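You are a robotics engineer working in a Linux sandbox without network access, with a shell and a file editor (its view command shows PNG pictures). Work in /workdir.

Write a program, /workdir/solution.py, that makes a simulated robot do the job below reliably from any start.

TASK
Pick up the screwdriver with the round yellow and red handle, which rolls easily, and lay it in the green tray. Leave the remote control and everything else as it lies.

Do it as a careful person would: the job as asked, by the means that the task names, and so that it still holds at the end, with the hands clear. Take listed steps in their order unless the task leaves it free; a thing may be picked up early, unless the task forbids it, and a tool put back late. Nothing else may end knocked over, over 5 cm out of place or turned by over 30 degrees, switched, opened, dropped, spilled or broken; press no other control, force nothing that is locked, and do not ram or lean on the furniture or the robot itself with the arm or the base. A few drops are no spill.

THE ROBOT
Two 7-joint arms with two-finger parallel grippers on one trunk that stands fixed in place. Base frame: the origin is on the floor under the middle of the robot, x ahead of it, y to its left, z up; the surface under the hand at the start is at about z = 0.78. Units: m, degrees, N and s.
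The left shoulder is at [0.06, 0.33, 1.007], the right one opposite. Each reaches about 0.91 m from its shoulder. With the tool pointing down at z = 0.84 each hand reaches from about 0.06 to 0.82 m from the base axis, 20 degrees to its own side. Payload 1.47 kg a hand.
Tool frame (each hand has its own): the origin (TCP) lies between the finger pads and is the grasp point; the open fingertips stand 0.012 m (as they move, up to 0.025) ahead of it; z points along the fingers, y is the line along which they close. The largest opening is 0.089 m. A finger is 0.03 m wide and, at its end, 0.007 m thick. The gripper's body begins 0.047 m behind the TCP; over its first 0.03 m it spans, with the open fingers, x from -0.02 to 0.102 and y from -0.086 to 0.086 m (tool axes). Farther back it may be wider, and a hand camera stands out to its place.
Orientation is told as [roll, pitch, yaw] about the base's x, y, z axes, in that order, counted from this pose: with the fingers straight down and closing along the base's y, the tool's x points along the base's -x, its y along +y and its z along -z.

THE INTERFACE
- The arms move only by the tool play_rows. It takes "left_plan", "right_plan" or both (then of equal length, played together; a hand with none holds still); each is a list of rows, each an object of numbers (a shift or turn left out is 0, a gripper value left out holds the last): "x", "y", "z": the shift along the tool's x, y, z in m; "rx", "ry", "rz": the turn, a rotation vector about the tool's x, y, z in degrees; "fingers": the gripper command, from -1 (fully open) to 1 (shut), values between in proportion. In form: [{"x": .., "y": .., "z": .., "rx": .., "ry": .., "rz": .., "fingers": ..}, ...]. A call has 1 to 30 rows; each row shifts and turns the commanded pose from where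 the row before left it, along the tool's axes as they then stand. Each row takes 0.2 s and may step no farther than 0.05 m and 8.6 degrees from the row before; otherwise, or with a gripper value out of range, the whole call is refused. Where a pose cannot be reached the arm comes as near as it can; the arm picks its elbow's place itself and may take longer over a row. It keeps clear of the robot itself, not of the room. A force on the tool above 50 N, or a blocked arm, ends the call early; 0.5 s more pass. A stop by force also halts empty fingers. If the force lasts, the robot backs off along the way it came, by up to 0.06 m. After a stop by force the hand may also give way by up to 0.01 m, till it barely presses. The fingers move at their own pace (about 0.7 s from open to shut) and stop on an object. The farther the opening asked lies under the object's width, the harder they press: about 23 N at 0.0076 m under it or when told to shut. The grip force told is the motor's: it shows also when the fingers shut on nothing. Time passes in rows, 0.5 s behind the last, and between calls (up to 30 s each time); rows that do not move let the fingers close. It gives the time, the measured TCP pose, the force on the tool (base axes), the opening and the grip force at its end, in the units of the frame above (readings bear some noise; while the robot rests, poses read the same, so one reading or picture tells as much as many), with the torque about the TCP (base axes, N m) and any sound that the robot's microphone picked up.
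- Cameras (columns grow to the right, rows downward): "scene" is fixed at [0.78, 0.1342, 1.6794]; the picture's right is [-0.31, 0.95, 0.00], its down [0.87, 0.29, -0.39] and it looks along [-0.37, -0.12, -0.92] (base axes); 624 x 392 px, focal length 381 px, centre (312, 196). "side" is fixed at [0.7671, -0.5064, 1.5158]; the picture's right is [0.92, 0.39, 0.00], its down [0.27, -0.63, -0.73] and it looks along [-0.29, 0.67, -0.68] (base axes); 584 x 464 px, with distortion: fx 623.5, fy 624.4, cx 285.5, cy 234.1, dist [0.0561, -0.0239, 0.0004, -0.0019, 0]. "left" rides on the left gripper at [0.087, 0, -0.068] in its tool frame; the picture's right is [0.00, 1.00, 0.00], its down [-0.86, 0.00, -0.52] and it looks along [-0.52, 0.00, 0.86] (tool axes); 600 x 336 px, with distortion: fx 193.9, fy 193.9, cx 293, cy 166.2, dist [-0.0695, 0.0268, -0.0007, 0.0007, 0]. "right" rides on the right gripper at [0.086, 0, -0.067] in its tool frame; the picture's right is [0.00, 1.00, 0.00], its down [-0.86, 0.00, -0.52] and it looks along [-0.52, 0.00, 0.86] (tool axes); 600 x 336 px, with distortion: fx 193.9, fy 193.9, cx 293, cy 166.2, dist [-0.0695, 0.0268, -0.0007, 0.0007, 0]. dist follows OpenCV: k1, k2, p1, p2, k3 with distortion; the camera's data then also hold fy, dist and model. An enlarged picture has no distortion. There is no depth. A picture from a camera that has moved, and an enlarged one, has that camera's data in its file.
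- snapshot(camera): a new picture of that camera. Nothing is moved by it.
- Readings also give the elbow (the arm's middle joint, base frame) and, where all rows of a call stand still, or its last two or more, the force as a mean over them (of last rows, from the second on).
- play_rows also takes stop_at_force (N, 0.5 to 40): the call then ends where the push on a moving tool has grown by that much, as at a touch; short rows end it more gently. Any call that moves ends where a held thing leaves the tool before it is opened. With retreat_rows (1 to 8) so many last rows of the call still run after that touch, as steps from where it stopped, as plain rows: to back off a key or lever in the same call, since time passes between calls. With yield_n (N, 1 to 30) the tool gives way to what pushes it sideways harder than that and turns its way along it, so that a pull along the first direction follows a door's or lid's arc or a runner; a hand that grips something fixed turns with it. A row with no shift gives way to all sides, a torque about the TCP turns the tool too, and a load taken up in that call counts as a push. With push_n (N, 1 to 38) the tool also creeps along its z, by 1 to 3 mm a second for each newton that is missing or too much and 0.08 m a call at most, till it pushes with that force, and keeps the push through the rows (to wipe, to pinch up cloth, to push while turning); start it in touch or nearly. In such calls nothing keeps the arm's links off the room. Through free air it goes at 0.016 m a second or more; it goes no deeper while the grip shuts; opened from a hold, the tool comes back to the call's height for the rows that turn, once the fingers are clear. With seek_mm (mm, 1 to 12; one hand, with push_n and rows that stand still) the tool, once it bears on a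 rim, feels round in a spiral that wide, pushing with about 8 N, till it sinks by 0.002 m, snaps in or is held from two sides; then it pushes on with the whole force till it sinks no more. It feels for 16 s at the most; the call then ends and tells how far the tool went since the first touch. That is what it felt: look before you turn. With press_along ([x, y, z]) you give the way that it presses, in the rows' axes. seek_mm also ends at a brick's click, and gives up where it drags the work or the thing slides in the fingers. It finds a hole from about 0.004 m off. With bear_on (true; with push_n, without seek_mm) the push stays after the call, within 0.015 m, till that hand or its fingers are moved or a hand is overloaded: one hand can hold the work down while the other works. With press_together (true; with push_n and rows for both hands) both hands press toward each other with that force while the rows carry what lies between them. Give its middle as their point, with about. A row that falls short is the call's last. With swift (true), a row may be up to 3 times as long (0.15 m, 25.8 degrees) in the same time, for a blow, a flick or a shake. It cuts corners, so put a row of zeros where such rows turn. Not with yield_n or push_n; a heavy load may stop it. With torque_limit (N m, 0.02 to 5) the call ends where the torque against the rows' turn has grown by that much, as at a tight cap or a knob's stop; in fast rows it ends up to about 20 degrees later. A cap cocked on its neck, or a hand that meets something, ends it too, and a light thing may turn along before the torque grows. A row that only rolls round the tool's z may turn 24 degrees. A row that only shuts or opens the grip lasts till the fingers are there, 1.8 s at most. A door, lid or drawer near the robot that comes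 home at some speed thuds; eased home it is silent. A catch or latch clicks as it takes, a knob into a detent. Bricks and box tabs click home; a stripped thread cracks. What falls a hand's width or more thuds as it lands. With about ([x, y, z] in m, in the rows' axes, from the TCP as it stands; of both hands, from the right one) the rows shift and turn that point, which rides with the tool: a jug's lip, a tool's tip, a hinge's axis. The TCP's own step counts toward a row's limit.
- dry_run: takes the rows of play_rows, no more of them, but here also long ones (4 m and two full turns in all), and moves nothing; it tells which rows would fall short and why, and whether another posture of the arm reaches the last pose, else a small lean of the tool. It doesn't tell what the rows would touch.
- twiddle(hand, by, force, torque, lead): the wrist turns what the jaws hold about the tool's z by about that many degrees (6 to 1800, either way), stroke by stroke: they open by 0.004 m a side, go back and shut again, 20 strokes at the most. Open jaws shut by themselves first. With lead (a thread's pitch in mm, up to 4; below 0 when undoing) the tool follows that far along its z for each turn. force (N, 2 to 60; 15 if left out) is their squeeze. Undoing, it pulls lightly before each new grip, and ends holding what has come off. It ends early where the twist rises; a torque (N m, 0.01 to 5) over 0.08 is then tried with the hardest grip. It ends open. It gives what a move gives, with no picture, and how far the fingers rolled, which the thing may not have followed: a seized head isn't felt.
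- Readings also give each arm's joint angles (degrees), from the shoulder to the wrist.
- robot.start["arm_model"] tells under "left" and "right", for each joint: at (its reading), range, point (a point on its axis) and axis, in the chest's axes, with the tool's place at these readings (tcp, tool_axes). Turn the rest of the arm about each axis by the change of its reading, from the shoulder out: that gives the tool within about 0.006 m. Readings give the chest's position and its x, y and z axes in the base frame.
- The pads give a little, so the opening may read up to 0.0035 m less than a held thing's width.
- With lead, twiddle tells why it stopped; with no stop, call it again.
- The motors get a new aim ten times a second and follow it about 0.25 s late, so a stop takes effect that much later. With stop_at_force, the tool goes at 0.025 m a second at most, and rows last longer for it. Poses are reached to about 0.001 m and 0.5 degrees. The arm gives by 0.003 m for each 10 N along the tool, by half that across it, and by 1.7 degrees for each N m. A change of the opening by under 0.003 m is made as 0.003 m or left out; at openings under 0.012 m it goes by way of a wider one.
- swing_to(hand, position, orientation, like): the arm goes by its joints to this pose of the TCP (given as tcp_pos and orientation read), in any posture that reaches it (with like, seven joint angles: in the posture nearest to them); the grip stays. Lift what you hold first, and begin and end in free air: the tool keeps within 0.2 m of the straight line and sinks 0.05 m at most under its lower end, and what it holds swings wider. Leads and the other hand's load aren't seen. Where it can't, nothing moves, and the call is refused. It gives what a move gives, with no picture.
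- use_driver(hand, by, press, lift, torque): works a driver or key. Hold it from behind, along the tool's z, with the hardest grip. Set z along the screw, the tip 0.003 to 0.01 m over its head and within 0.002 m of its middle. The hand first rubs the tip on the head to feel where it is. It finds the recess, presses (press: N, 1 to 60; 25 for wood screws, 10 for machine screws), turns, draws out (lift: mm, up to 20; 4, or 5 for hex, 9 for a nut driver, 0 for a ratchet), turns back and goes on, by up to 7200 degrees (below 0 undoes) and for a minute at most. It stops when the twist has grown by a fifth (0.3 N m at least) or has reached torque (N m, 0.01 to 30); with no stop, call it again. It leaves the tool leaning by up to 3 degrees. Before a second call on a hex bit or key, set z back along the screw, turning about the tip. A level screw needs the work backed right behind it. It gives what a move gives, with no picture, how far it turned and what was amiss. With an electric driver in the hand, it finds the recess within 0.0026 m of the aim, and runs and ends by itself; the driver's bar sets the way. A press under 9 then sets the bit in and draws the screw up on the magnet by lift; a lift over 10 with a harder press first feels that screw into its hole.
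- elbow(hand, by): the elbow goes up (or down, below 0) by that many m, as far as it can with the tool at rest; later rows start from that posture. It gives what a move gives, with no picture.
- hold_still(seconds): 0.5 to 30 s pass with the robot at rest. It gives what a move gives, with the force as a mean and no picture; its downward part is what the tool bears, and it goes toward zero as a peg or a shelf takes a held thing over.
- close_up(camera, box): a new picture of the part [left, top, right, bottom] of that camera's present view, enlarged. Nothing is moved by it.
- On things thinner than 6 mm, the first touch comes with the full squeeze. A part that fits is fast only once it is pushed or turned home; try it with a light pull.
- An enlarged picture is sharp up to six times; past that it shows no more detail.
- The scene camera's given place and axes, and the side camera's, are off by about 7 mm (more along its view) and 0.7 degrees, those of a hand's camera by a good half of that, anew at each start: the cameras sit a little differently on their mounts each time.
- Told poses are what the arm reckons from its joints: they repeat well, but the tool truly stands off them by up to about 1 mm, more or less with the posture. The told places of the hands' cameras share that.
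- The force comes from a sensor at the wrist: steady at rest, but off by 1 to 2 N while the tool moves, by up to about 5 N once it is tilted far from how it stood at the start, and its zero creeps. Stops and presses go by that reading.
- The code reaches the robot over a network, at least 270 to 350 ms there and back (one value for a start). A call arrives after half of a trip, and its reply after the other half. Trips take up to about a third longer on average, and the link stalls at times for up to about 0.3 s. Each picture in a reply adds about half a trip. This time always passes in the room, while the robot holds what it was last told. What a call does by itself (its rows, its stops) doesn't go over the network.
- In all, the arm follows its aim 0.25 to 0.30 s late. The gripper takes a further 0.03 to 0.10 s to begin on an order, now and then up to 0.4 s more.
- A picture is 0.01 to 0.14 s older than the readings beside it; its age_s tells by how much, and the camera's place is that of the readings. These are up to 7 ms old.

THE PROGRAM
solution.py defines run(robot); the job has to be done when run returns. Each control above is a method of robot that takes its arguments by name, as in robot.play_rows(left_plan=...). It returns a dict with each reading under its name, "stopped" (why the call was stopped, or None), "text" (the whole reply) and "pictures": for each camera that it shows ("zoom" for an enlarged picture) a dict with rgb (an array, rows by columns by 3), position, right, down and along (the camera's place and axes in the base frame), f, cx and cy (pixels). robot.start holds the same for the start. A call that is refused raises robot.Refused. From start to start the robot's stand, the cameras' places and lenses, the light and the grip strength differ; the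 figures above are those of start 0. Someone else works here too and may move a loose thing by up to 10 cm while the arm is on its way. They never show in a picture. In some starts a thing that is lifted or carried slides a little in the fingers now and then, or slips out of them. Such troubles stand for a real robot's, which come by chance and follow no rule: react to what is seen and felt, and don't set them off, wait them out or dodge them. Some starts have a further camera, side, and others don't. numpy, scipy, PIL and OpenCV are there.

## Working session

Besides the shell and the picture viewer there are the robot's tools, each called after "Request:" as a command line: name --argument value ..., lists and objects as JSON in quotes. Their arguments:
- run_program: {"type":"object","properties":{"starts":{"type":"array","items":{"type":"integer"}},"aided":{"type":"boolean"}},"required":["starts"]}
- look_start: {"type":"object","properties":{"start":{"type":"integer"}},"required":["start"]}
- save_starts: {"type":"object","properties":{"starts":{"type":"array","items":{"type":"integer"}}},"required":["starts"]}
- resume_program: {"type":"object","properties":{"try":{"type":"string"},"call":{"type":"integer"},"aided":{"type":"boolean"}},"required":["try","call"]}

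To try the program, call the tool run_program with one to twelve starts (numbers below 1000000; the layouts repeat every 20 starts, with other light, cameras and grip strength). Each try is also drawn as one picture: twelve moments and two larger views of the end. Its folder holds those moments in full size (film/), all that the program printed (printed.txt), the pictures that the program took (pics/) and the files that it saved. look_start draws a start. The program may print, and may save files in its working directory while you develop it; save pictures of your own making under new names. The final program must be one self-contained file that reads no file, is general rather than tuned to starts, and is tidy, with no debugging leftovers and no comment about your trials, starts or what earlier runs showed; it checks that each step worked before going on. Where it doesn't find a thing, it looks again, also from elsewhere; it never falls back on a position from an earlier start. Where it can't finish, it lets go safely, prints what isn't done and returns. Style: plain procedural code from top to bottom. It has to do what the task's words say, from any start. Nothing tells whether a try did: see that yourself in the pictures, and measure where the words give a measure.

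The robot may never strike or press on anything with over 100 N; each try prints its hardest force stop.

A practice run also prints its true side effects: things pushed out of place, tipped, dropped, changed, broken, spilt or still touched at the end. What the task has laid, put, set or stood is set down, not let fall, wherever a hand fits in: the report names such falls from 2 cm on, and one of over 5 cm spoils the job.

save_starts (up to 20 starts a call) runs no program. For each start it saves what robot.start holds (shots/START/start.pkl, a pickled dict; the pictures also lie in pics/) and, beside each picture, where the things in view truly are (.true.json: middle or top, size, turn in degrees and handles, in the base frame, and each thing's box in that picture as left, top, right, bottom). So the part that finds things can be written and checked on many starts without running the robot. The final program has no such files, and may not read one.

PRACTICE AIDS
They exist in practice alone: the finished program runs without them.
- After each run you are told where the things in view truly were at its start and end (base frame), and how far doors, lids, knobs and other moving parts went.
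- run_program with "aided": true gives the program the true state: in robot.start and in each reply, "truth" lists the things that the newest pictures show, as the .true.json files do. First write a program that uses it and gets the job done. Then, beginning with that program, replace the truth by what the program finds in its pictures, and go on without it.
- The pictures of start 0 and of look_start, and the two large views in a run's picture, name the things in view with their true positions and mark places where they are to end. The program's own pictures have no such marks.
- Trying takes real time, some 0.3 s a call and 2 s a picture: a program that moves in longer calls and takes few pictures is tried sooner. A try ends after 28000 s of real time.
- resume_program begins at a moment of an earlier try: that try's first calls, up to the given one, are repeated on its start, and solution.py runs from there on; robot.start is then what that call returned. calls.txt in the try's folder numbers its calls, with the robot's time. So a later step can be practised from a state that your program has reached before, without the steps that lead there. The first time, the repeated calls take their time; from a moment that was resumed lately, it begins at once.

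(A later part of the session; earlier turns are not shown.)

Request:
run_program --starts '[9,11,15,16,17,18,19]' --aided true

```text
start 9: the program ran to its end; ended at 90 s after 73 calls; force stops 0; side effects: none; picture: runs/012_start9/film.png
truly, at the start (base frame, m): yellow and red screwdriver middle [0.688, 0.057, 0.808], turned -75.0 degrees; ready tray top [0.42, 0.0, 0.783], turned 0.0 degrees; remote control middle [0.708, 0.046, 0.788], turned -83.0 degrees; ready tray middle [0.42, 0.0, 0.8], turned 0.0 degrees; charger start key middle [0.573, -0.313, 0.797], slid to -0.0 (shut 0.0, open 0.002); spare phone battery middle [0.6, -0.194, 0.782], turned -88.0 degrees; mobile phone middle [0.597, -0.076, 0.784], turned 2.0 degrees; battery charger middle [0.635, -0.285, 0.799], turned -90.0 degrees; glue spreader middle [0.668, -0.111, 0.786], turned -88.0 degrees; white corner bracket middle [0.595, 0.113, 0.781], turned -90.0 degrees; remote last key middle [0.627, 0.02, 0.797], slid to -0.0 (shut 0.0, open 0.001); remote list key middle [0.623, 0.052, 0.797], slid to -0.0 (shut 0.0, open 0.001); remote number nine key middle [0.638, 0.022, 0.797], slid to -0.0 (shut 0.0, open 0.001); remote number zero key middle [0.625, 0.036, 0.797], slid to -0.0 (shut 0.0, open 0.001); remote number seven key middle [0.634, 0.053, 0.797], slid to -0.0 (shut 0.0, open 0.001); remote number six key middle [0.649, 0.023, 0.797], slid to -0.0 (shut 0.0, open 0.001)
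truly, at the end (base frame, m): yellow and red screwdriver middle [0.42, -0.002, 0.794], turned -89.0 degrees; ready tray top [0.42, 0.0, 0.783], turned 0.0 degrees; remote control middle [0.708, 0.046, 0.788], turned -83.0 degrees; charger start key middle [0.573, -0.313, 0.797], slid to -0.0 (shut 0.0, open 0.002); heating plate dial middle [0.586, 0.423, 0.811], turned to 0.0 degrees (shut 0.0, open 270.0); cell tester slider middle [0.623, 0.343, 0.807], slid to -0.0 (shut 0.0, open 0.004); cell tester middle [0.605, 0.315, 0.794], turned -90.0 degrees; battery charger middle [0.635, -0.285, 0.799], turned -90.0 degrees; spare phone battery middle [0.6, -0.194, 0.782], turned -88.0 degrees; heating plate middle [0.66, 0.485, 0.815], turned -90.0 degrees; triple-a cell middle [0.678, 0.315, 0.789], turned -90.0 degrees; white corner bracket middle [0.595, 0.113, 0.781], turned -90.0 degrees; phone battery middle [0.646, 0.176, 0.786], turned -125.0 degrees; soldering iron lead middle [0.688, -0.376, 0.788]; soldering iron middle [0.724, -0.435, 0.821], turned 90.0 degrees; triple-a cell middle [0.695, 0.315, 0.789], turned -90.0 degrees
truly, parts that move: charger start key slides from 0 (shut) to 2 (open) mm: -0 at the start, -0 to -0 on the way, -0 at the end; remote last key slides from 0 (shut) to 1 (open) mm: -0 at the start, -0 to -0 on the way, -0 at the end; remote list key slides from 0 (shut) to 1 (open) mm: -0 at the start, -0 to -0 on the way, -0 at the end; remote number nine key slides from 0 (shut) to 1 (open) mm: -0 at the start, -0 to -0 on the way, -0 at the end; remote number zero key slides from 0 (shut) to 1 (open) mm: -0 at the start, -0 to -0 on the way, -0 at the end; remote number seven key slides from 0 (shut) to 1 (open) mm: -0 at the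 start, -0 to -0 on the way, -0 at the end; remote number six key slides from 0 (shut) to 1 (open) mm: -0 at the start, -0 to -0 on the way, -0 at the end; remote number eight key slides from 0 (shut) to 1 (open) mm: -0 at the start, -0 to -0 on the way, -0 at the end
survey_tray [ 0.419 -0.002] [0.25  0.196]
calibrate_camera left [ -3.2  -0.2 -11. ]
fit_handle [0.6967 0.028  0.8091] pitch -1.1 err [ 1.2 -0.6  0.6]
pick_up True z 0.828 w 0.0207
   41 heard: click, click
  T screwdriver [0.659, 0.048, 0.808] -77.0 0
DROP 1 [0.6023, 0.0202, 0.8615]
lay_in_tray False [0.6023, 0.0202, 0.8615] w 0.0
survey_tray [ 0.42  -0.002] [0.262 0.202]
fit_handle [0.6668 0.0189 0.809 ] pitch -0.9 err [ 1.1 -0.5  0.5]
pick_up True z 0.8272 w 0.0207
lay_in_tray True [0.4214, -0.0202, 0.8142] w 0.0207
The screwdriver lies in the tray.

start 11: the program ran to its end; ended at 86 s after 72 calls; force stops 0; side effects: none; picture: runs/012_start11/film.png
truly, at the start (base frame, m): yellow and red screwdriver middle [0.638, 0.007, 0.808], turned -75.0 degrees; ready tray top [0.37, -0.05, 0.783], turned 0.0 degrees; remote control middle [0.658, -0.004, 0.788], turned -83.0 degrees; cell tester middle [0.555, 0.265, 0.794], turned -90.0 degrees; mobile phone middle [0.547, -0.126, 0.784], turned 2.0 degrees; ready tray middle [0.37, -0.05, 0.8], turned 0.0 degrees; white corner bracket middle [0.545, 0.064, 0.781], turned -90.0 degrees; spare phone battery middle [0.55, -0.244, 0.782], turned -88.0 degrees; cell tester slider middle [0.573, 0.293, 0.807], slid to -0.0 (shut 0.0, open 0.004); phone battery middle [0.596, 0.126, 0.786], turned -125.0 degrees; opened phone middle [0.607, 0.119, 0.786], turned -125.0 degrees; steel shield plate middle [0.617, 0.156, 0.78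], turned -90.0 degrees; charger start key middle [0.523, -0.363, 0.797], slid to -0.0 (shut 0.0, open 0.002); glue spreader middle [0.618, -0.161, 0.786], turned -88.0 degrees; heating plate dial middle [0.536, 0.373, 0.811], turned to 0.0 degrees (shut 0.0, open 270.0); remote list key middle [0.573, 0.002, 0.797], slid to -0.0 (shut 0.0, open 0.001)
truly, at the end (base frame, m): yellow and red screwdriver middle [0.372, -0.049, 0.794], turned -90.0 degrees; ready tray top [0.37, -0.05, 0.783], turned 0.0 degrees; remote control middle [0.658, -0.004, 0.788], turned -84.0 degrees; heating plate dial middle [0.536, 0.373, 0.811], turned to 0.0 degrees (shut 0.0, open 270.0); charger start key middle [0.523, -0.363, 0.797], slid to -0.0 (shut 0.0, open 0.002); cell tester slider middle [0.573, 0.293, 0.807], slid to -0.0 (shut 0.0, open 0.004); cell tester middle [0.555, 0.265, 0.794], turned -90.0 degrees; battery charger middle [0.585, -0.335, 0.799], turned -90.0 degrees; spare phone battery middle [0.55, -0.244, 0.782], turned -88.0 degrees; heating plate middle [0.61, 0.435, 0.815], turned -90.0 degrees; triple-a cell middle [0.628, 0.265, 0.789], turned -90.0 degrees; mobile phone middle [0.547, -0.126, 0.784], turned 2.0 degrees; triple-a cell middle [0.645, 0.265, 0.789], turned -90.0 degrees; soldering iron lead middle [0.638, -0.426, 0.788]; cell dish middle [0.645, 0.265, 0.787], turned -90.0 degrees; ready tray middle [0.37, -0.05, 0.8], turned 0.0 degrees
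truly, parts that move: cell tester slider slides from 0 (shut) to 4 (open) mm: -0 at the start, -0 to -0 on the way, -0 at the end; charger start key slides from 0 (shut) to 2 (open) mm: -0 at the start, -0 to -0 on the way, -0 at the end; heating plate dial turns from 0 (shut) to 270 (open) degrees: 0 at the start, 0 to 0 on the way, 0 at the end; remote list key slides from 0 (shut) to 1 (open) mm: -0 at the start, -0 to -0 on the way, -0 at the end; remote last key slides from 0 (shut) to 1 (open) mm: -0 at the start, -0 to -0 on the way, -0 at the end; remote number nine key slides from 0 (shut) to 1 (open) mm: -0 at the start, -0 to -0 on the way, -0 at the end; remote number zero key slides from 0 (shut) to 1 (open) mm: -0 at the start, -0 to -0 on the way, -0 at the end; remote number six key slides from 0 (shut) to 1 (open) mm: -0 at the start, -0 to -0 on the way, -0 at the end
survey_tray [ 0.37  -0.053] [0.26  0.202]
calibrate_camera right [ 0.  -5.  -4.3]
fit_handle [ 0.6455 -0.0194  0.8082] pitch -0.0 err [0.  1.9 0.2]
pick_up True z 0.8262 w 0.0209
  T screwdriver [0.564, -0.01, 0.807] -81.0 81
DROP 3 [0.5072, -0.0386, 0.8602]
lay_in_tray False [0.5072, -0.0386, 0.8602] w 0.0
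survey_tray [ 0.37  -0.047] [0.26  0.202]
fit_handle [ 0.5685 -0.0374  0.808 ] pitch 0.2 err [0.2 1.6 1.2]
pick_up True z 0.8262 w 0.0216
lay_in_tray True [0.3694, -0.0649, 0.8145] w 0.0216
  T screwdriver [0.372, -0.049, 0.794] -90.0 90
The screwdriver lies in the tray.

start 15: the program ran to its end; ended at 113 s after 95 calls; force stops 0; side effects: none; picture: runs/012_start15/film.png
truly, at the start (base frame, m): yellow and red screwdriver middle [0.638, 0.007, 0.808], turned -75.0 degrees; ready tray top [0.37, -0.05, 0.783], turned 0.0 degrees; remote control middle [0.658, -0.004, 0.788], turned -83.0 degrees; spare phone battery middle [0.55, -0.244, 0.782], turned -88.0 degrees; mobile phone middle [0.547, -0.126, 0.784], turned 2.0 degrees; ready tray middle [0.37, -0.05, 0.8], turned 0.0 degrees; charger start key middle [0.523, -0.363, 0.797], slid to -0.0 (shut 0.0, open 0.002); glue spreader middle [0.618, -0.161, 0.786], turned -88.0 degrees; battery charger middle [0.585, -0.335, 0.799], turned -90.0 degrees; remote last key middle [0.577, -0.03, 0.797], slid to -0.0 (shut 0.0, open 0.001); remote number nine key middle [0.588, -0.028, 0.797], slid to -0.0 (shut 0.0, open 0.001); remote number zero key middle [0.575, -0.014, 0.797], slid to -0.0 (shut 0.0, open 0.001); remote number six key middle [0.599, -0.027, 0.797], slid to -0.0 (shut 0.0, open 0.001); remote number eight key middle [0.586, -0.012, 0.797], slid to -0.0 (shut 0.0, open 0.001); remote list key middle [0.573, 0.002, 0.797], slid to -0.0 (shut 0.0, open 0.001); remote number three key middle [0.61, -0.026, 0.797], slid to -0.0 (shut 0.0, open 0.001)
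truly, at the end (base frame, m): yellow and red screwdriver middle [0.373, -0.047, 0.794], turned -90.0 degrees; ready tray top [0.37, -0.05, 0.783], turned 0.0 degrees; remote control middle [0.659, -0.004, 0.788], turned -84.0 degrees; heating plate dial middle [0.536, 0.373, 0.811], turned to 0.0 degrees (shut 0.0, open 270.0); charger start key middle [0.523, -0.363, 0.797], slid to -0.0 (shut 0.0, open 0.002); cell tester slider middle [0.573, 0.293, 0.807], slid to -0.0 (shut 0.0, open 0.004); cell tester middle [0.555, 0.265, 0.794], turned -90.0 degrees; battery charger middle [0.585, -0.335, 0.799], turned -90.0 degrees; spare phone battery middle [0.55, -0.244, 0.782], turned -88.0 degrees; heating plate middle [0.61, 0.435, 0.815], turned -90.0 degrees; triple-a cell middle [0.628, 0.265, 0.789], turned -90.0 degrees; mobile phone middle [0.547, -0.126, 0.784], turned 2.0 degrees; triple-a cell middle [0.645, 0.265, 0.789], turned -90.0 degrees; soldering iron lead middle [0.638, -0.426, 0.788]; cell dish middle [0.645, 0.265, 0.787], turned -90.0 degrees; ready tray middle [0.37, -0.05, 0.8], turned 0.0 degrees
truly, parts that move: charger start key slides from 0 (shut) to 2 (open) mm: -0 at the start, -0 to -0 on the way, -0 at the end; remote last key slides from 0 (shut) to 1 (open) mm: -0 at the start, -0 to -0 on the way, -0 at the end; remote number nine key slides from 0 (shut) to 1 (open) mm: -0 at the start, -0 to -0 on the way, -0 at the end; remote number zero key slides from 0 (shut) to 1 (open) mm: -0 at the start, -0 to -0 on the way, -0 at the end; remote number six key slides from 0 (shut) to 1 (open) mm: -0 at the start, -0 to -0 on the way, -0 at the end; remote number eight key slides from 0 (shut) to 1 (open) mm: -0 at the start, -0 to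 -0 on the way, -0 at the end; remote list key slides from 0 (shut) to 1 (open) mm: -0 at the start, -0 to -0 on the way, -0 at the end; remote number three key slides from 0 (shut) to 1 (open) mm: -0 at the start, -0 to -0 on the way, -0 at the end
survey_tray [ 0.37 -0.05] [0.258 0.198]
calibrate_camera right [ 1.9 -0.5 -4.1]
fit_handle [ 0.6454 -0.021   0.8081] pitch -0.3 err [-0.1  0.3  0. ]
pick_up True z 0.8265 w 0.0208
  T screwdriver [0.533, -0.004, 0.793] -85.0 8
DROP 4 [0.4831, -0.0432, 0.8603]
lay_in_tray False [0.4831, -0.0432, 0.8603] w 0.0
  T ner bracket [0.545, 0.068, 0.781] -92.0 0
survey_tray [ 0.372 -0.049] [0.26  0.202]
fit_handle [ 0.5358 -0.0326  0.7977] pitch -7.9 err [0.4 0.3 0.7]
pick_up False z 0.8222 w 0.038
survey_tray [ 0.372 -0.048] [0.262 0.202]
fit_handle [ 0.5357 -0.0327  0.7981] pitch -7.6 err [0.4 0.3 1.2]
pick_up True z 0.8133 w 0.0208
lay_in_tray True [0.3733, -0.0464, 0.815] w 0.0208
The screwdriver lies in the tray.

start 16: the program ran to its end; ended at 184 s after 148 calls; force stops 0; side effects: none; picture: runs/012_start16/film.png
truly, at the start (base frame, m): yellow and red screwdriver middle [0.688, 0.007, 0.808], turned -75.0 degrees; ready tray top [0.42, -0.05, 0.783], turned 0.0 degrees; remote control middle [0.708, -0.004, 0.788], turned -83.0 degrees; ready tray middle [0.42, -0.05, 0.8], turned 0.0 degrees; spare phone battery middle [0.6, -0.244, 0.782], turned -88.0 degrees; charger start key middle [0.573, -0.363, 0.797], slid to -0.0 (shut 0.0, open 0.002); mobile phone middle [0.597, -0.126, 0.784], turned 2.0 degrees; battery charger middle [0.635, -0.335, 0.799], turned -90.0 degrees; cell tester middle [0.605, 0.265, 0.794], turned -90.0 degrees; cell tester slider middle [0.623, 0.293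, 0.807], slid to -0.0 (shut 0.0, open 0.004); heating plate dial middle [0.586, 0.373, 0.811], turned to 0.0 degrees (shut 0.0, open 270.0); glue spreader middle [0.668, -0.161, 0.786], turned -88.0 degrees; white corner bracket middle [0.595, 0.063, 0.781], turned -90.0 degrees; remote last key middle [0.627, -0.03, 0.797], slid to -0.0 (shut 0.0, open 0.001); phone battery middle [0.646, 0.126, 0.786], turned -125.0 degrees; remote number zero key middle [0.625, -0.014, 0.797], slid to -0.0 (shut 0.0, open 0.001)
truly, at the end (base frame, m): yellow and red screwdriver middle [0.421, -0.049, 0.794], turned -90.0 degrees; ready tray top [0.42, -0.05, 0.783], turned 0.0 degrees; remote control middle [0.708, -0.004, 0.788], turned -83.0 degrees; heating plate dial middle [0.586, 0.373, 0.811], turned to 0.0 degrees (shut 0.0, open 270.0); charger start key middle [0.573, -0.363, 0.797], slid to -0.0 (shut 0.0, open 0.002); cell tester slider middle [0.623, 0.293, 0.807], slid to -0.0 (shut 0.0, open 0.004); cell tester middle [0.605, 0.265, 0.794], turned -90.0 degrees; spare phone battery middle [0.6, -0.244, 0.782], turned -88.0 degrees; battery charger middle [0.635, -0.335, 0.799], turned -90.0 degrees; heating plate middle [0.66, 0.435, 0.815], turned -90.0 degrees; ready tray middle [0.42, -0.05, 0.8], turned 0.0 degrees; mobile phone middle [0.599, -0.126, 0.784], turned 1.0 degrees; triple-a cell middle [0.678, 0.265, 0.789], turned -90.0 degrees; triple-a cell middle [0.695, 0.265, 0.789], turned -90.0 degrees; soldering iron lead middle [0.688, -0.426, 0.788]; cell dish middle [0.695, 0.265, 0.787], turned -90.0 degrees
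truly, parts that move: charger start key slides from 0 (shut) to 2 (open) mm: -0 at the start, -0 to -0 on the way, -0 at the end; cell tester slider slides from 0 (shut) to 4 (open) mm: -0 at the start, -0 to -0 on the way, -0 at the end; heating plate dial turns from 0 (shut) to 270 (open) degrees: 0 at the start, 0 to 0 on the way, 0 at the end; remote last key slides from 0 (shut) to 1 (open) mm: -0 at the start, -0 to -0 on the way, -0 at the end; remote number zero key slides from 0 (shut) to 1 (open) mm: -0 at the start, -0 to -0 on the way, -0 at the end; remote number nine key slides from 0 (shut) to 1 (open) mm: -0 at the start, -0 to -0 on the way, -0 at the end; remote list key slides from 0 (shut) to 1 (open) mm: -0 at the start, -0 to -0 on the way, -0 at the end; remote number seven key slides from 0 (shut) to 1 (open) mm: -0 at the start, -0 to -0 on the way, -0 at the end
survey_tray [ 0.424 -0.048] [0.258 0.198]
calibrate_camera right [-3.3  1.  -0.6]
fit_handle [ 0.6957 -0.0212  0.8075] pitch 0.2 err [ 0.1  0.1 -0.4]
pick_up True z 0.8259 w 0.0208
  T screwdriver [0.539, 0.008, 0.79] -92.0 90
DROP 5 [0.4973, -0.0511, 0.8594]
lay_in_tray False [0.4973, -0.0511, 0.8594] w 0.0
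survey_tray [ 0.421 -0.049] [0.26 0.2 ]
  T screwdriver [0.549, 0.008, 0.79] -92.0 43
  T screwdriver [0.549, 0.008, 0.79] -92.0 45
roll_away gap 0.0176 wanted 0.0159
pick_up False z 0.8888 w 0.0
survey_tray [ 0.421 -0.048] [0.258 0.2  ]
  T screwdriver [0.552, 0.009, 0.79] -92.0 44
roll_away gap 0.0280 wanted 0.0055
pick_up False z 0.8887 w 0.0
survey_tray [ 0.421 -0.049] [0.26 0.2 ]
  T screwdriver [0.554, 0.009, 0.79] -93.0 43
  T screwdriver [0.553, 0.009, 0.79] -93.0 45
roll_away gap 0.0305 wanted 0.0030
pick_up False z 0.8904 w 0.0
survey_tray [ 0.421 -0.048] [0.258 0.2  ]
fit_handle [ 0.5523 -0.0197  0.7903] pitch -0.4 err [0.9 0.6 0.1]
pick_up True z 0.8081 w 0.0208
lay_in_tray True [0.4219, -0.0653, 0.8128] w 0.0208
The screwdriver lies in the tray.

start 17: the program ran to its end; ended at 88 s after 72 calls; force stops 0; side effects: none; picture: runs/012_start17/film.png
truly, at the start (base frame, m): yellow and red screwdriver middle [0.638, 0.007, 0.808], turned -75.0 degrees; ready tray top [0.37, -0.05, 0.783], turned 0.0 degrees; remote control middle [0.658, -0.004, 0.788], turned -83.0 degrees; charger start key middle [0.523, -0.363, 0.797], slid to -0.0 (shut 0.0, open 0.002); spare phone battery middle [0.55, -0.244, 0.782], turned -88.0 degrees; battery charger middle [0.585, -0.335, 0.799], turned -90.0 degrees; white corner bracket middle [0.545, 0.064, 0.781], turned -90.0 degrees; mobile phone middle [0.547, -0.126, 0.784], turned 2.0 degrees; phone battery middle [0.596, 0.126, 0.786], turned -125.0 degrees; glue spreader middle [0.618, -0.161, 0.786], turned -88.0 degrees; remote list key middle [0.573, 0.002, 0.797], slid to -0.0 (shut 0.0, open 0.001); remote number seven key middle [0.584, 0.003, 0.797], slid to -0.0 (shut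 0.0, open 0.001); opened phone middle [0.607, 0.119, 0.786], turned -125.0 degrees; remote number zero key middle [0.575, -0.014, 0.797], slid to -0.0 (shut 0.0, open 0.001); remote number four key middle [0.596, 0.005, 0.797], slid to -0.0 (shut 0.0, open 0.001); remote number eight key middle [0.586, -0.012, 0.797], slid to -0.0 (shut 0.0, open 0.001)
truly, at the end (base frame, m): yellow and red screwdriver middle [0.368, -0.049, 0.794], turned -90.0 degrees; ready tray top [0.37, -0.05, 0.783], turned 0.0 degrees; remote control middle [0.658, -0.004, 0.788], turned -83.0 degrees; heating plate dial middle [0.536, 0.373, 0.811], turned to 0.0 degrees (shut 0.0, open 270.0); charger start key middle [0.523, -0.363, 0.797], slid to -0.0 (shut 0.0, open 0.002); cell tester slider middle [0.573, 0.293, 0.807], slid to -0.0 (shut 0.0, open 0.004); cell tester middle [0.555, 0.265, 0.794], turned -90.0 degrees; battery charger middle [0.585, -0.335, 0.799], turned -90.0 degrees; spare phone battery middle [0.55, -0.244, 0.782], turned -88.0 degrees; heating plate middle [0.61, 0.435, 0.815], turned -90.0 degrees; triple-a cell middle [0.628, 0.265, 0.789], turned -90.0 degrees; mobile phone middle [0.547, -0.126, 0.784], turned 2.0 degrees; triple-a cell middle [0.645, 0.265, 0.789], turned -90.0 degrees; soldering iron lead middle [0.638, -0.426, 0.788]; cell dish middle [0.645, 0.265, 0.787], turned -90.0 degrees; ready tray middle [0.37, -0.05, 0.8], turned 0.0 degrees
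truly, parts that move: charger start key slides from 0 (shut) to 2 (open) mm: -0 at the start, -0 to -0 on the way, -0 at the end; remote list key slides from 0 (shut) to 1 (open) mm: -0 at the start, -0 to -0 on the way, -0 at the end; remote number seven key slides from 0 (shut) to 1 (open) mm: -0 at the start, -0 to -0 on the way, -0 at the end; remote number zero key slides from 0 (shut) to 1 (open) mm: -0 at the start, -0 to -0 on the way, -0 at the end; remote number four key slides from 0 (shut) to 1 (open) mm: -0 at the start, -0 to -0 on the way, -0 at the end; remote number eight key slides from 0 (shut) to 1 (open) mm: -0 at the start, -0 to -0 on the way, -0 at the end; heating plate dial turns from 0 (shut) to 270 (open) degrees: 0 at the start, 0 to 0 on the way, 0 at the end; cell tester slider slides from 0 (shut) to 4 (open) mm: -0 at the start, -0 to -0 on the way, -0 at the end
survey_tray [ 0.365 -0.048] [0.258 0.196]
calibrate_camera right [ 5.3  0.7 -3.8]
fit_handle [ 0.6456 -0.0204  0.8078] pitch -0.4 err [-0.   0.9 -0.4]
pick_up True z 0.8262 w 0.0207
   41 heard: click
  T screwdriver [0.615, 0.003, 0.808] -74.0 90
DROP 1 [0.5496, -0.0285, 0.8603]
lay_in_tray False [0.5496, -0.0285, 0.8603] w 0.0
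survey_tray [ 0.369 -0.049] [0.26 0.2 ]
fit_handle [ 0.6238 -0.0243  0.8079] pitch -0.2 err [ 0.6  0.9 -0.2]
pick_up True z 0.8265 w 0.0207
lay_in_tray True [0.3684, -0.0661, 0.8133] w 0.0207
The screwdriver lies in the tray.

start 18: the program ran to its end; ended at 89 s after 72 calls; force stops 0; side effects: none; picture: runs/012_start18/film.png
truly, at the start (base frame, m): yellow and red screwdriver middle [0.688, 0.007, 0.808], turned -75.0 degrees; ready tray top [0.42, -0.05, 0.783], turned 0.0 degrees; remote control middle [0.708, -0.004, 0.788], turned -83.0 degrees; ready tray middle [0.42, -0.05, 0.8], turned 0.0 degrees; white corner bracket middle [0.595, 0.063, 0.781], turned -90.0 degrees; spare phone battery middle [0.6, -0.244, 0.782], turned -88.0 degrees; cell tester middle [0.605, 0.265, 0.794], turned -90.0 degrees; mobile phone middle [0.597, -0.126, 0.784], turned 2.0 degrees; charger start key middle [0.573, -0.363, 0.797], slid to -0.0 (shut 0.0, open 0.002); cell tester slider middle [0.623, 0.293, 0.807], slid to -0.0 (shut 0.0, open 0.004); phone battery middle [0.646, 0.126, 0.786], turned -125.0 degrees; remote list key middle [0.623, 0.002, 0.797], slid to -0.0 (shut 0.0, open 0.001); opened phone middle [0.657, 0.119, 0.786], turned -125.0 degrees; remote number seven key middle [0.634, 0.003, 0.797], slid to -0.0 (shut 0.0, open 0.001); steel shield plate middle [0.667, 0.156, 0.78], turned -90.0 degrees; battery charger middle [0.635, -0.335, 0.799], turned -90.0 degrees
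truly, at the end (base frame, m): yellow and red screwdriver middle [0.419, -0.049, 0.794], turned -90.0 degrees; ready tray top [0.42, -0.05, 0.783], turned 0.0 degrees; remote control middle [0.708, -0.004, 0.788], turned -84.0 degrees; heating plate dial middle [0.586, 0.373, 0.811], turned to 0.0 degrees (shut 0.0, open 270.0); charger start key middle [0.573, -0.363, 0.797], slid to -0.0 (shut 0.0, open 0.002); cell tester slider middle [0.623, 0.293, 0.807], slid to -0.0 (shut 0.0, open 0.004); cell tester middle [0.605, 0.265, 0.794], turned -90.0 degrees; spare phone battery middle [0.6, -0.244, 0.782], turned -88.0 degrees; battery charger middle [0.635, -0.335, 0.799], turned -90.0 degrees; heating plate middle [0.66, 0.435, 0.815], turned -90.0 degrees; ready tray middle [0.42, -0.05, 0.8], turned 0.0 degrees; mobile phone middle [0.597, -0.126, 0.784], turned 2.0 degrees; triple-a cell middle [0.678, 0.265, 0.789], turned -90.0 degrees; soldering iron lead middle [0.688, -0.426, 0.788]; triple-a cell middle [0.695, 0.265, 0.789], turned -90.0 degrees; cell dish middle [0.695, 0.265, 0.787], turned -90.0 degrees
truly, parts that move: charger start key slides from 0 (shut) to 2 (open) mm: -0 at the start, -0 to -0 on the way, -0 at the end; cell tester slider slides from 0 (shut) to 4 (open) mm: -0 at the start, -0 to -0 on the way, -0 at the end; remote list key slides from 0 (shut) to 1 (open) mm: -0 at the start, -0 to -0 on the way, -0 at the end; remote number seven key slides from 0 (shut) to 1 (open) mm: -0 at the start, -0 to -0 on the way, -0 at the end; heating plate dial turns from 0 (shut) to 270 (open) degrees: 0 at the start, 0 to 0 on the way, 0 at the end; remote last key slides from 0 (shut) to 1 (open) mm: -0 at the start, -0 to -0 on the way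, -0 at the end; remote number zero key slides from 0 (shut) to 1 (open) mm: -0 at the start, -0 to -0 on the way, -0 at the end; remote number nine key slides from 0 (shut) to 1 (open) mm: -0 at the start, -0 to -0 on the way, -0 at the end
survey_tray [ 0.416 -0.05 ] [0.25  0.194]
calibrate_camera right [  2.4  -0.3 -10.5]
fit_handle [ 0.6947 -0.0212  0.8085] pitch -0.0 err [-0.8  0.1  0.5]
pick_up True z 0.827 w 0.0208
   41 heard: click
  T screwdriver [0.623, -0.005, 0.808] -80.0 0
DROP 3 [0.5533, -0.0388, 0.8606]
lay_in_tray False [0.5533, -0.0388, 0.8606] w 0.0
survey_tray [ 0.418 -0.049] [0.26  0.202]
fit_handle [ 0.6275 -0.0337  0.8083] pitch -0.0 err [-0.7  0.2  0.3]
pick_up True z 0.8262 w 0.0208
lay_in_tray True [0.418, -0.0668, 0.8131] w 0.0208
The screwdriver lies in the tray.

start 19: the program ran to its end; ended at 189 s after 166 calls; force stops 0; side effects: yellow and red screwdriver was let fall 4 cm into its place; picture: runs/012_start19/film.png
truly, at the start (base frame, m): yellow and red screwdriver middle [0.638, 0.007, 0.808], turned -75.0 degrees; ready tray top [0.37, -0.05, 0.783], turned 0.0 degrees; remote control middle [0.658, -0.004, 0.788], turned -83.0 degrees; white corner bracket middle [0.545, 0.064, 0.781], turned -90.0 degrees; phone battery middle [0.596, 0.126, 0.786], turned -125.0 degrees; cell tester middle [0.555, 0.265, 0.794], turned -90.0 degrees; remote list key middle [0.573, 0.002, 0.797], slid to -0.0 (shut 0.0, open 0.001); opened phone middle [0.607, 0.119, 0.786], turned -125.0 degrees; cell tester slider middle [0.573, 0.293, 0.807], slid to -0.0 (shut 0.0, open 0.004); remote number seven key middle [0.584, 0.003, 0.797], slid to -0.0 (shut 0.0, open 0.001); steel shield plate middle [0.617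, 0.156, 0.78], turned -90.0 degrees; remote number zero key middle [0.575, -0.014, 0.797], slid to -0.0 (shut 0.0, open 0.001); remote number four key middle [0.596, 0.005, 0.797], slid to -0.0 (shut 0.0, open 0.001); spare phone battery middle [0.55, -0.244, 0.782], turned -88.0 degrees; remote number eight key middle [0.586, -0.012, 0.797], slid to -0.0 (shut 0.0, open 0.001); ready tray middle [0.37, -0.05, 0.8], turned 0.0 degrees
truly, at the end (base frame, m): yellow and red screwdriver middle [0.452, -0.035, 0.794], turned -91.0 degrees; ready tray top [0.372, -0.049, 0.783], turned 0.0 degrees; remote control middle [0.658, -0.004, 0.788], turned -83.0 degrees; heating plate dial middle [0.536, 0.373, 0.811], turned to 0.0 degrees (shut 0.0, open 270.0); charger start key middle [0.523, -0.363, 0.797], slid to -0.0 (shut 0.0, open 0.002); cell tester slider middle [0.573, 0.293, 0.807], slid to -0.0 (shut 0.0, open 0.004); cell tester middle [0.555, 0.265, 0.794], turned -90.0 degrees; battery charger middle [0.585, -0.335, 0.799], turned -90.0 degrees; spare phone battery middle [0.55, -0.244, 0.782], turned -88.0 degrees; heating plate middle [0.61, 0.435, 0.815], turned -90.0 degrees; triple-a cell middle [0.628, 0.265, 0.789], turned -90.0 degrees; mobile phone middle [0.547, -0.126, 0.784], turned 2.0 degrees; triple-a cell middle [0.645, 0.265, 0.789], turned -90.0 degrees; soldering iron lead middle [0.638, -0.426, 0.788]; cell dish middle [0.645, 0.265, 0.787], turned -90.0 degrees; ready tray middle [0.372, -0.049, 0.8], turned 0.0 degrees
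truly, parts that move: remote list key slides from 0 (shut) to 1 (open) mm: -0 at the start, -0 to -0 on the way, -0 at the end; cell tester slider slides from 0 (shut) to 4 (open) mm: -0 at the start, -0 to -0 on the way, -0 at the end; remote number seven key slides from 0 (shut) to 1 (open) mm: -0 at the start, -0 to -0 on the way, -0 at the end; remote number zero key slides from 0 (shut) to 1 (open) mm: -0 at the start, -0 to -0 on the way, -0 at the end; remote number four key slides from 0 (shut) to 1 (open) mm: -0 at the start, -0 to -0 on the way, -0 at the end; remote number eight key slides from 0 (shut) to 1 (open) mm: -0 at the start, -0 to -0 on the way, -0 at the end; heating plate dial turns from 0 (shut) to 270 (open) degrees: 0 at the start, 0 to 0 on the way, 0 at the end; charger start key slides from 0 (shut) to 2 (open) mm: -0 at the start, -0 to -0 on the way, -0 at the end
survey_tray [ 0.374 -0.05 ] [0.262 0.198]
calibrate_camera right [-3.4  0.2 -1.3]
fit_handle [ 0.6453 -0.0211  0.8076] pitch -0.5 err [-0.5  0.1 -0.7]
pick_up True z 0.8263 w 0.0208
  T screwdriver [0.451, -0.036, 0.794] -92.0 0
DROP 7 [0.3988, -0.0619, 0.8609]
lay_in_tray False [0.3988, -0.0619, 0.8609] w 0.0
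survey_tray [ 0.375 -0.052] [0.266 0.212]
roll_away gap 0.0281 wanted 0.0054
pick_up False z 0.8896 w 0.0
survey_tray [ 0.376 -0.052] [0.266 0.21 ]
roll_away gap 0.0272 wanted 0.0063
pick_up False z 0.8902 w 0.0
survey_tray [ 0.376 -0.052] [0.266 0.21 ]
roll_away gap 0.0268 wanted 0.0067
pick_up False z 0.8907 w 0.0
survey_tray [ 0.376 -0.052] [0.266 0.21 ]
roll_away gap 0.0264 wanted 0.0071
pick_up False z 0.89 w 0.0
survey_tray [ 0.376 -0.052] [0.266 0.21 ]
roll_away gap 0.0264 wanted 0.0071
pick_up False z 0.8897 w 0.0
The screwdriver lies in the tray.
```

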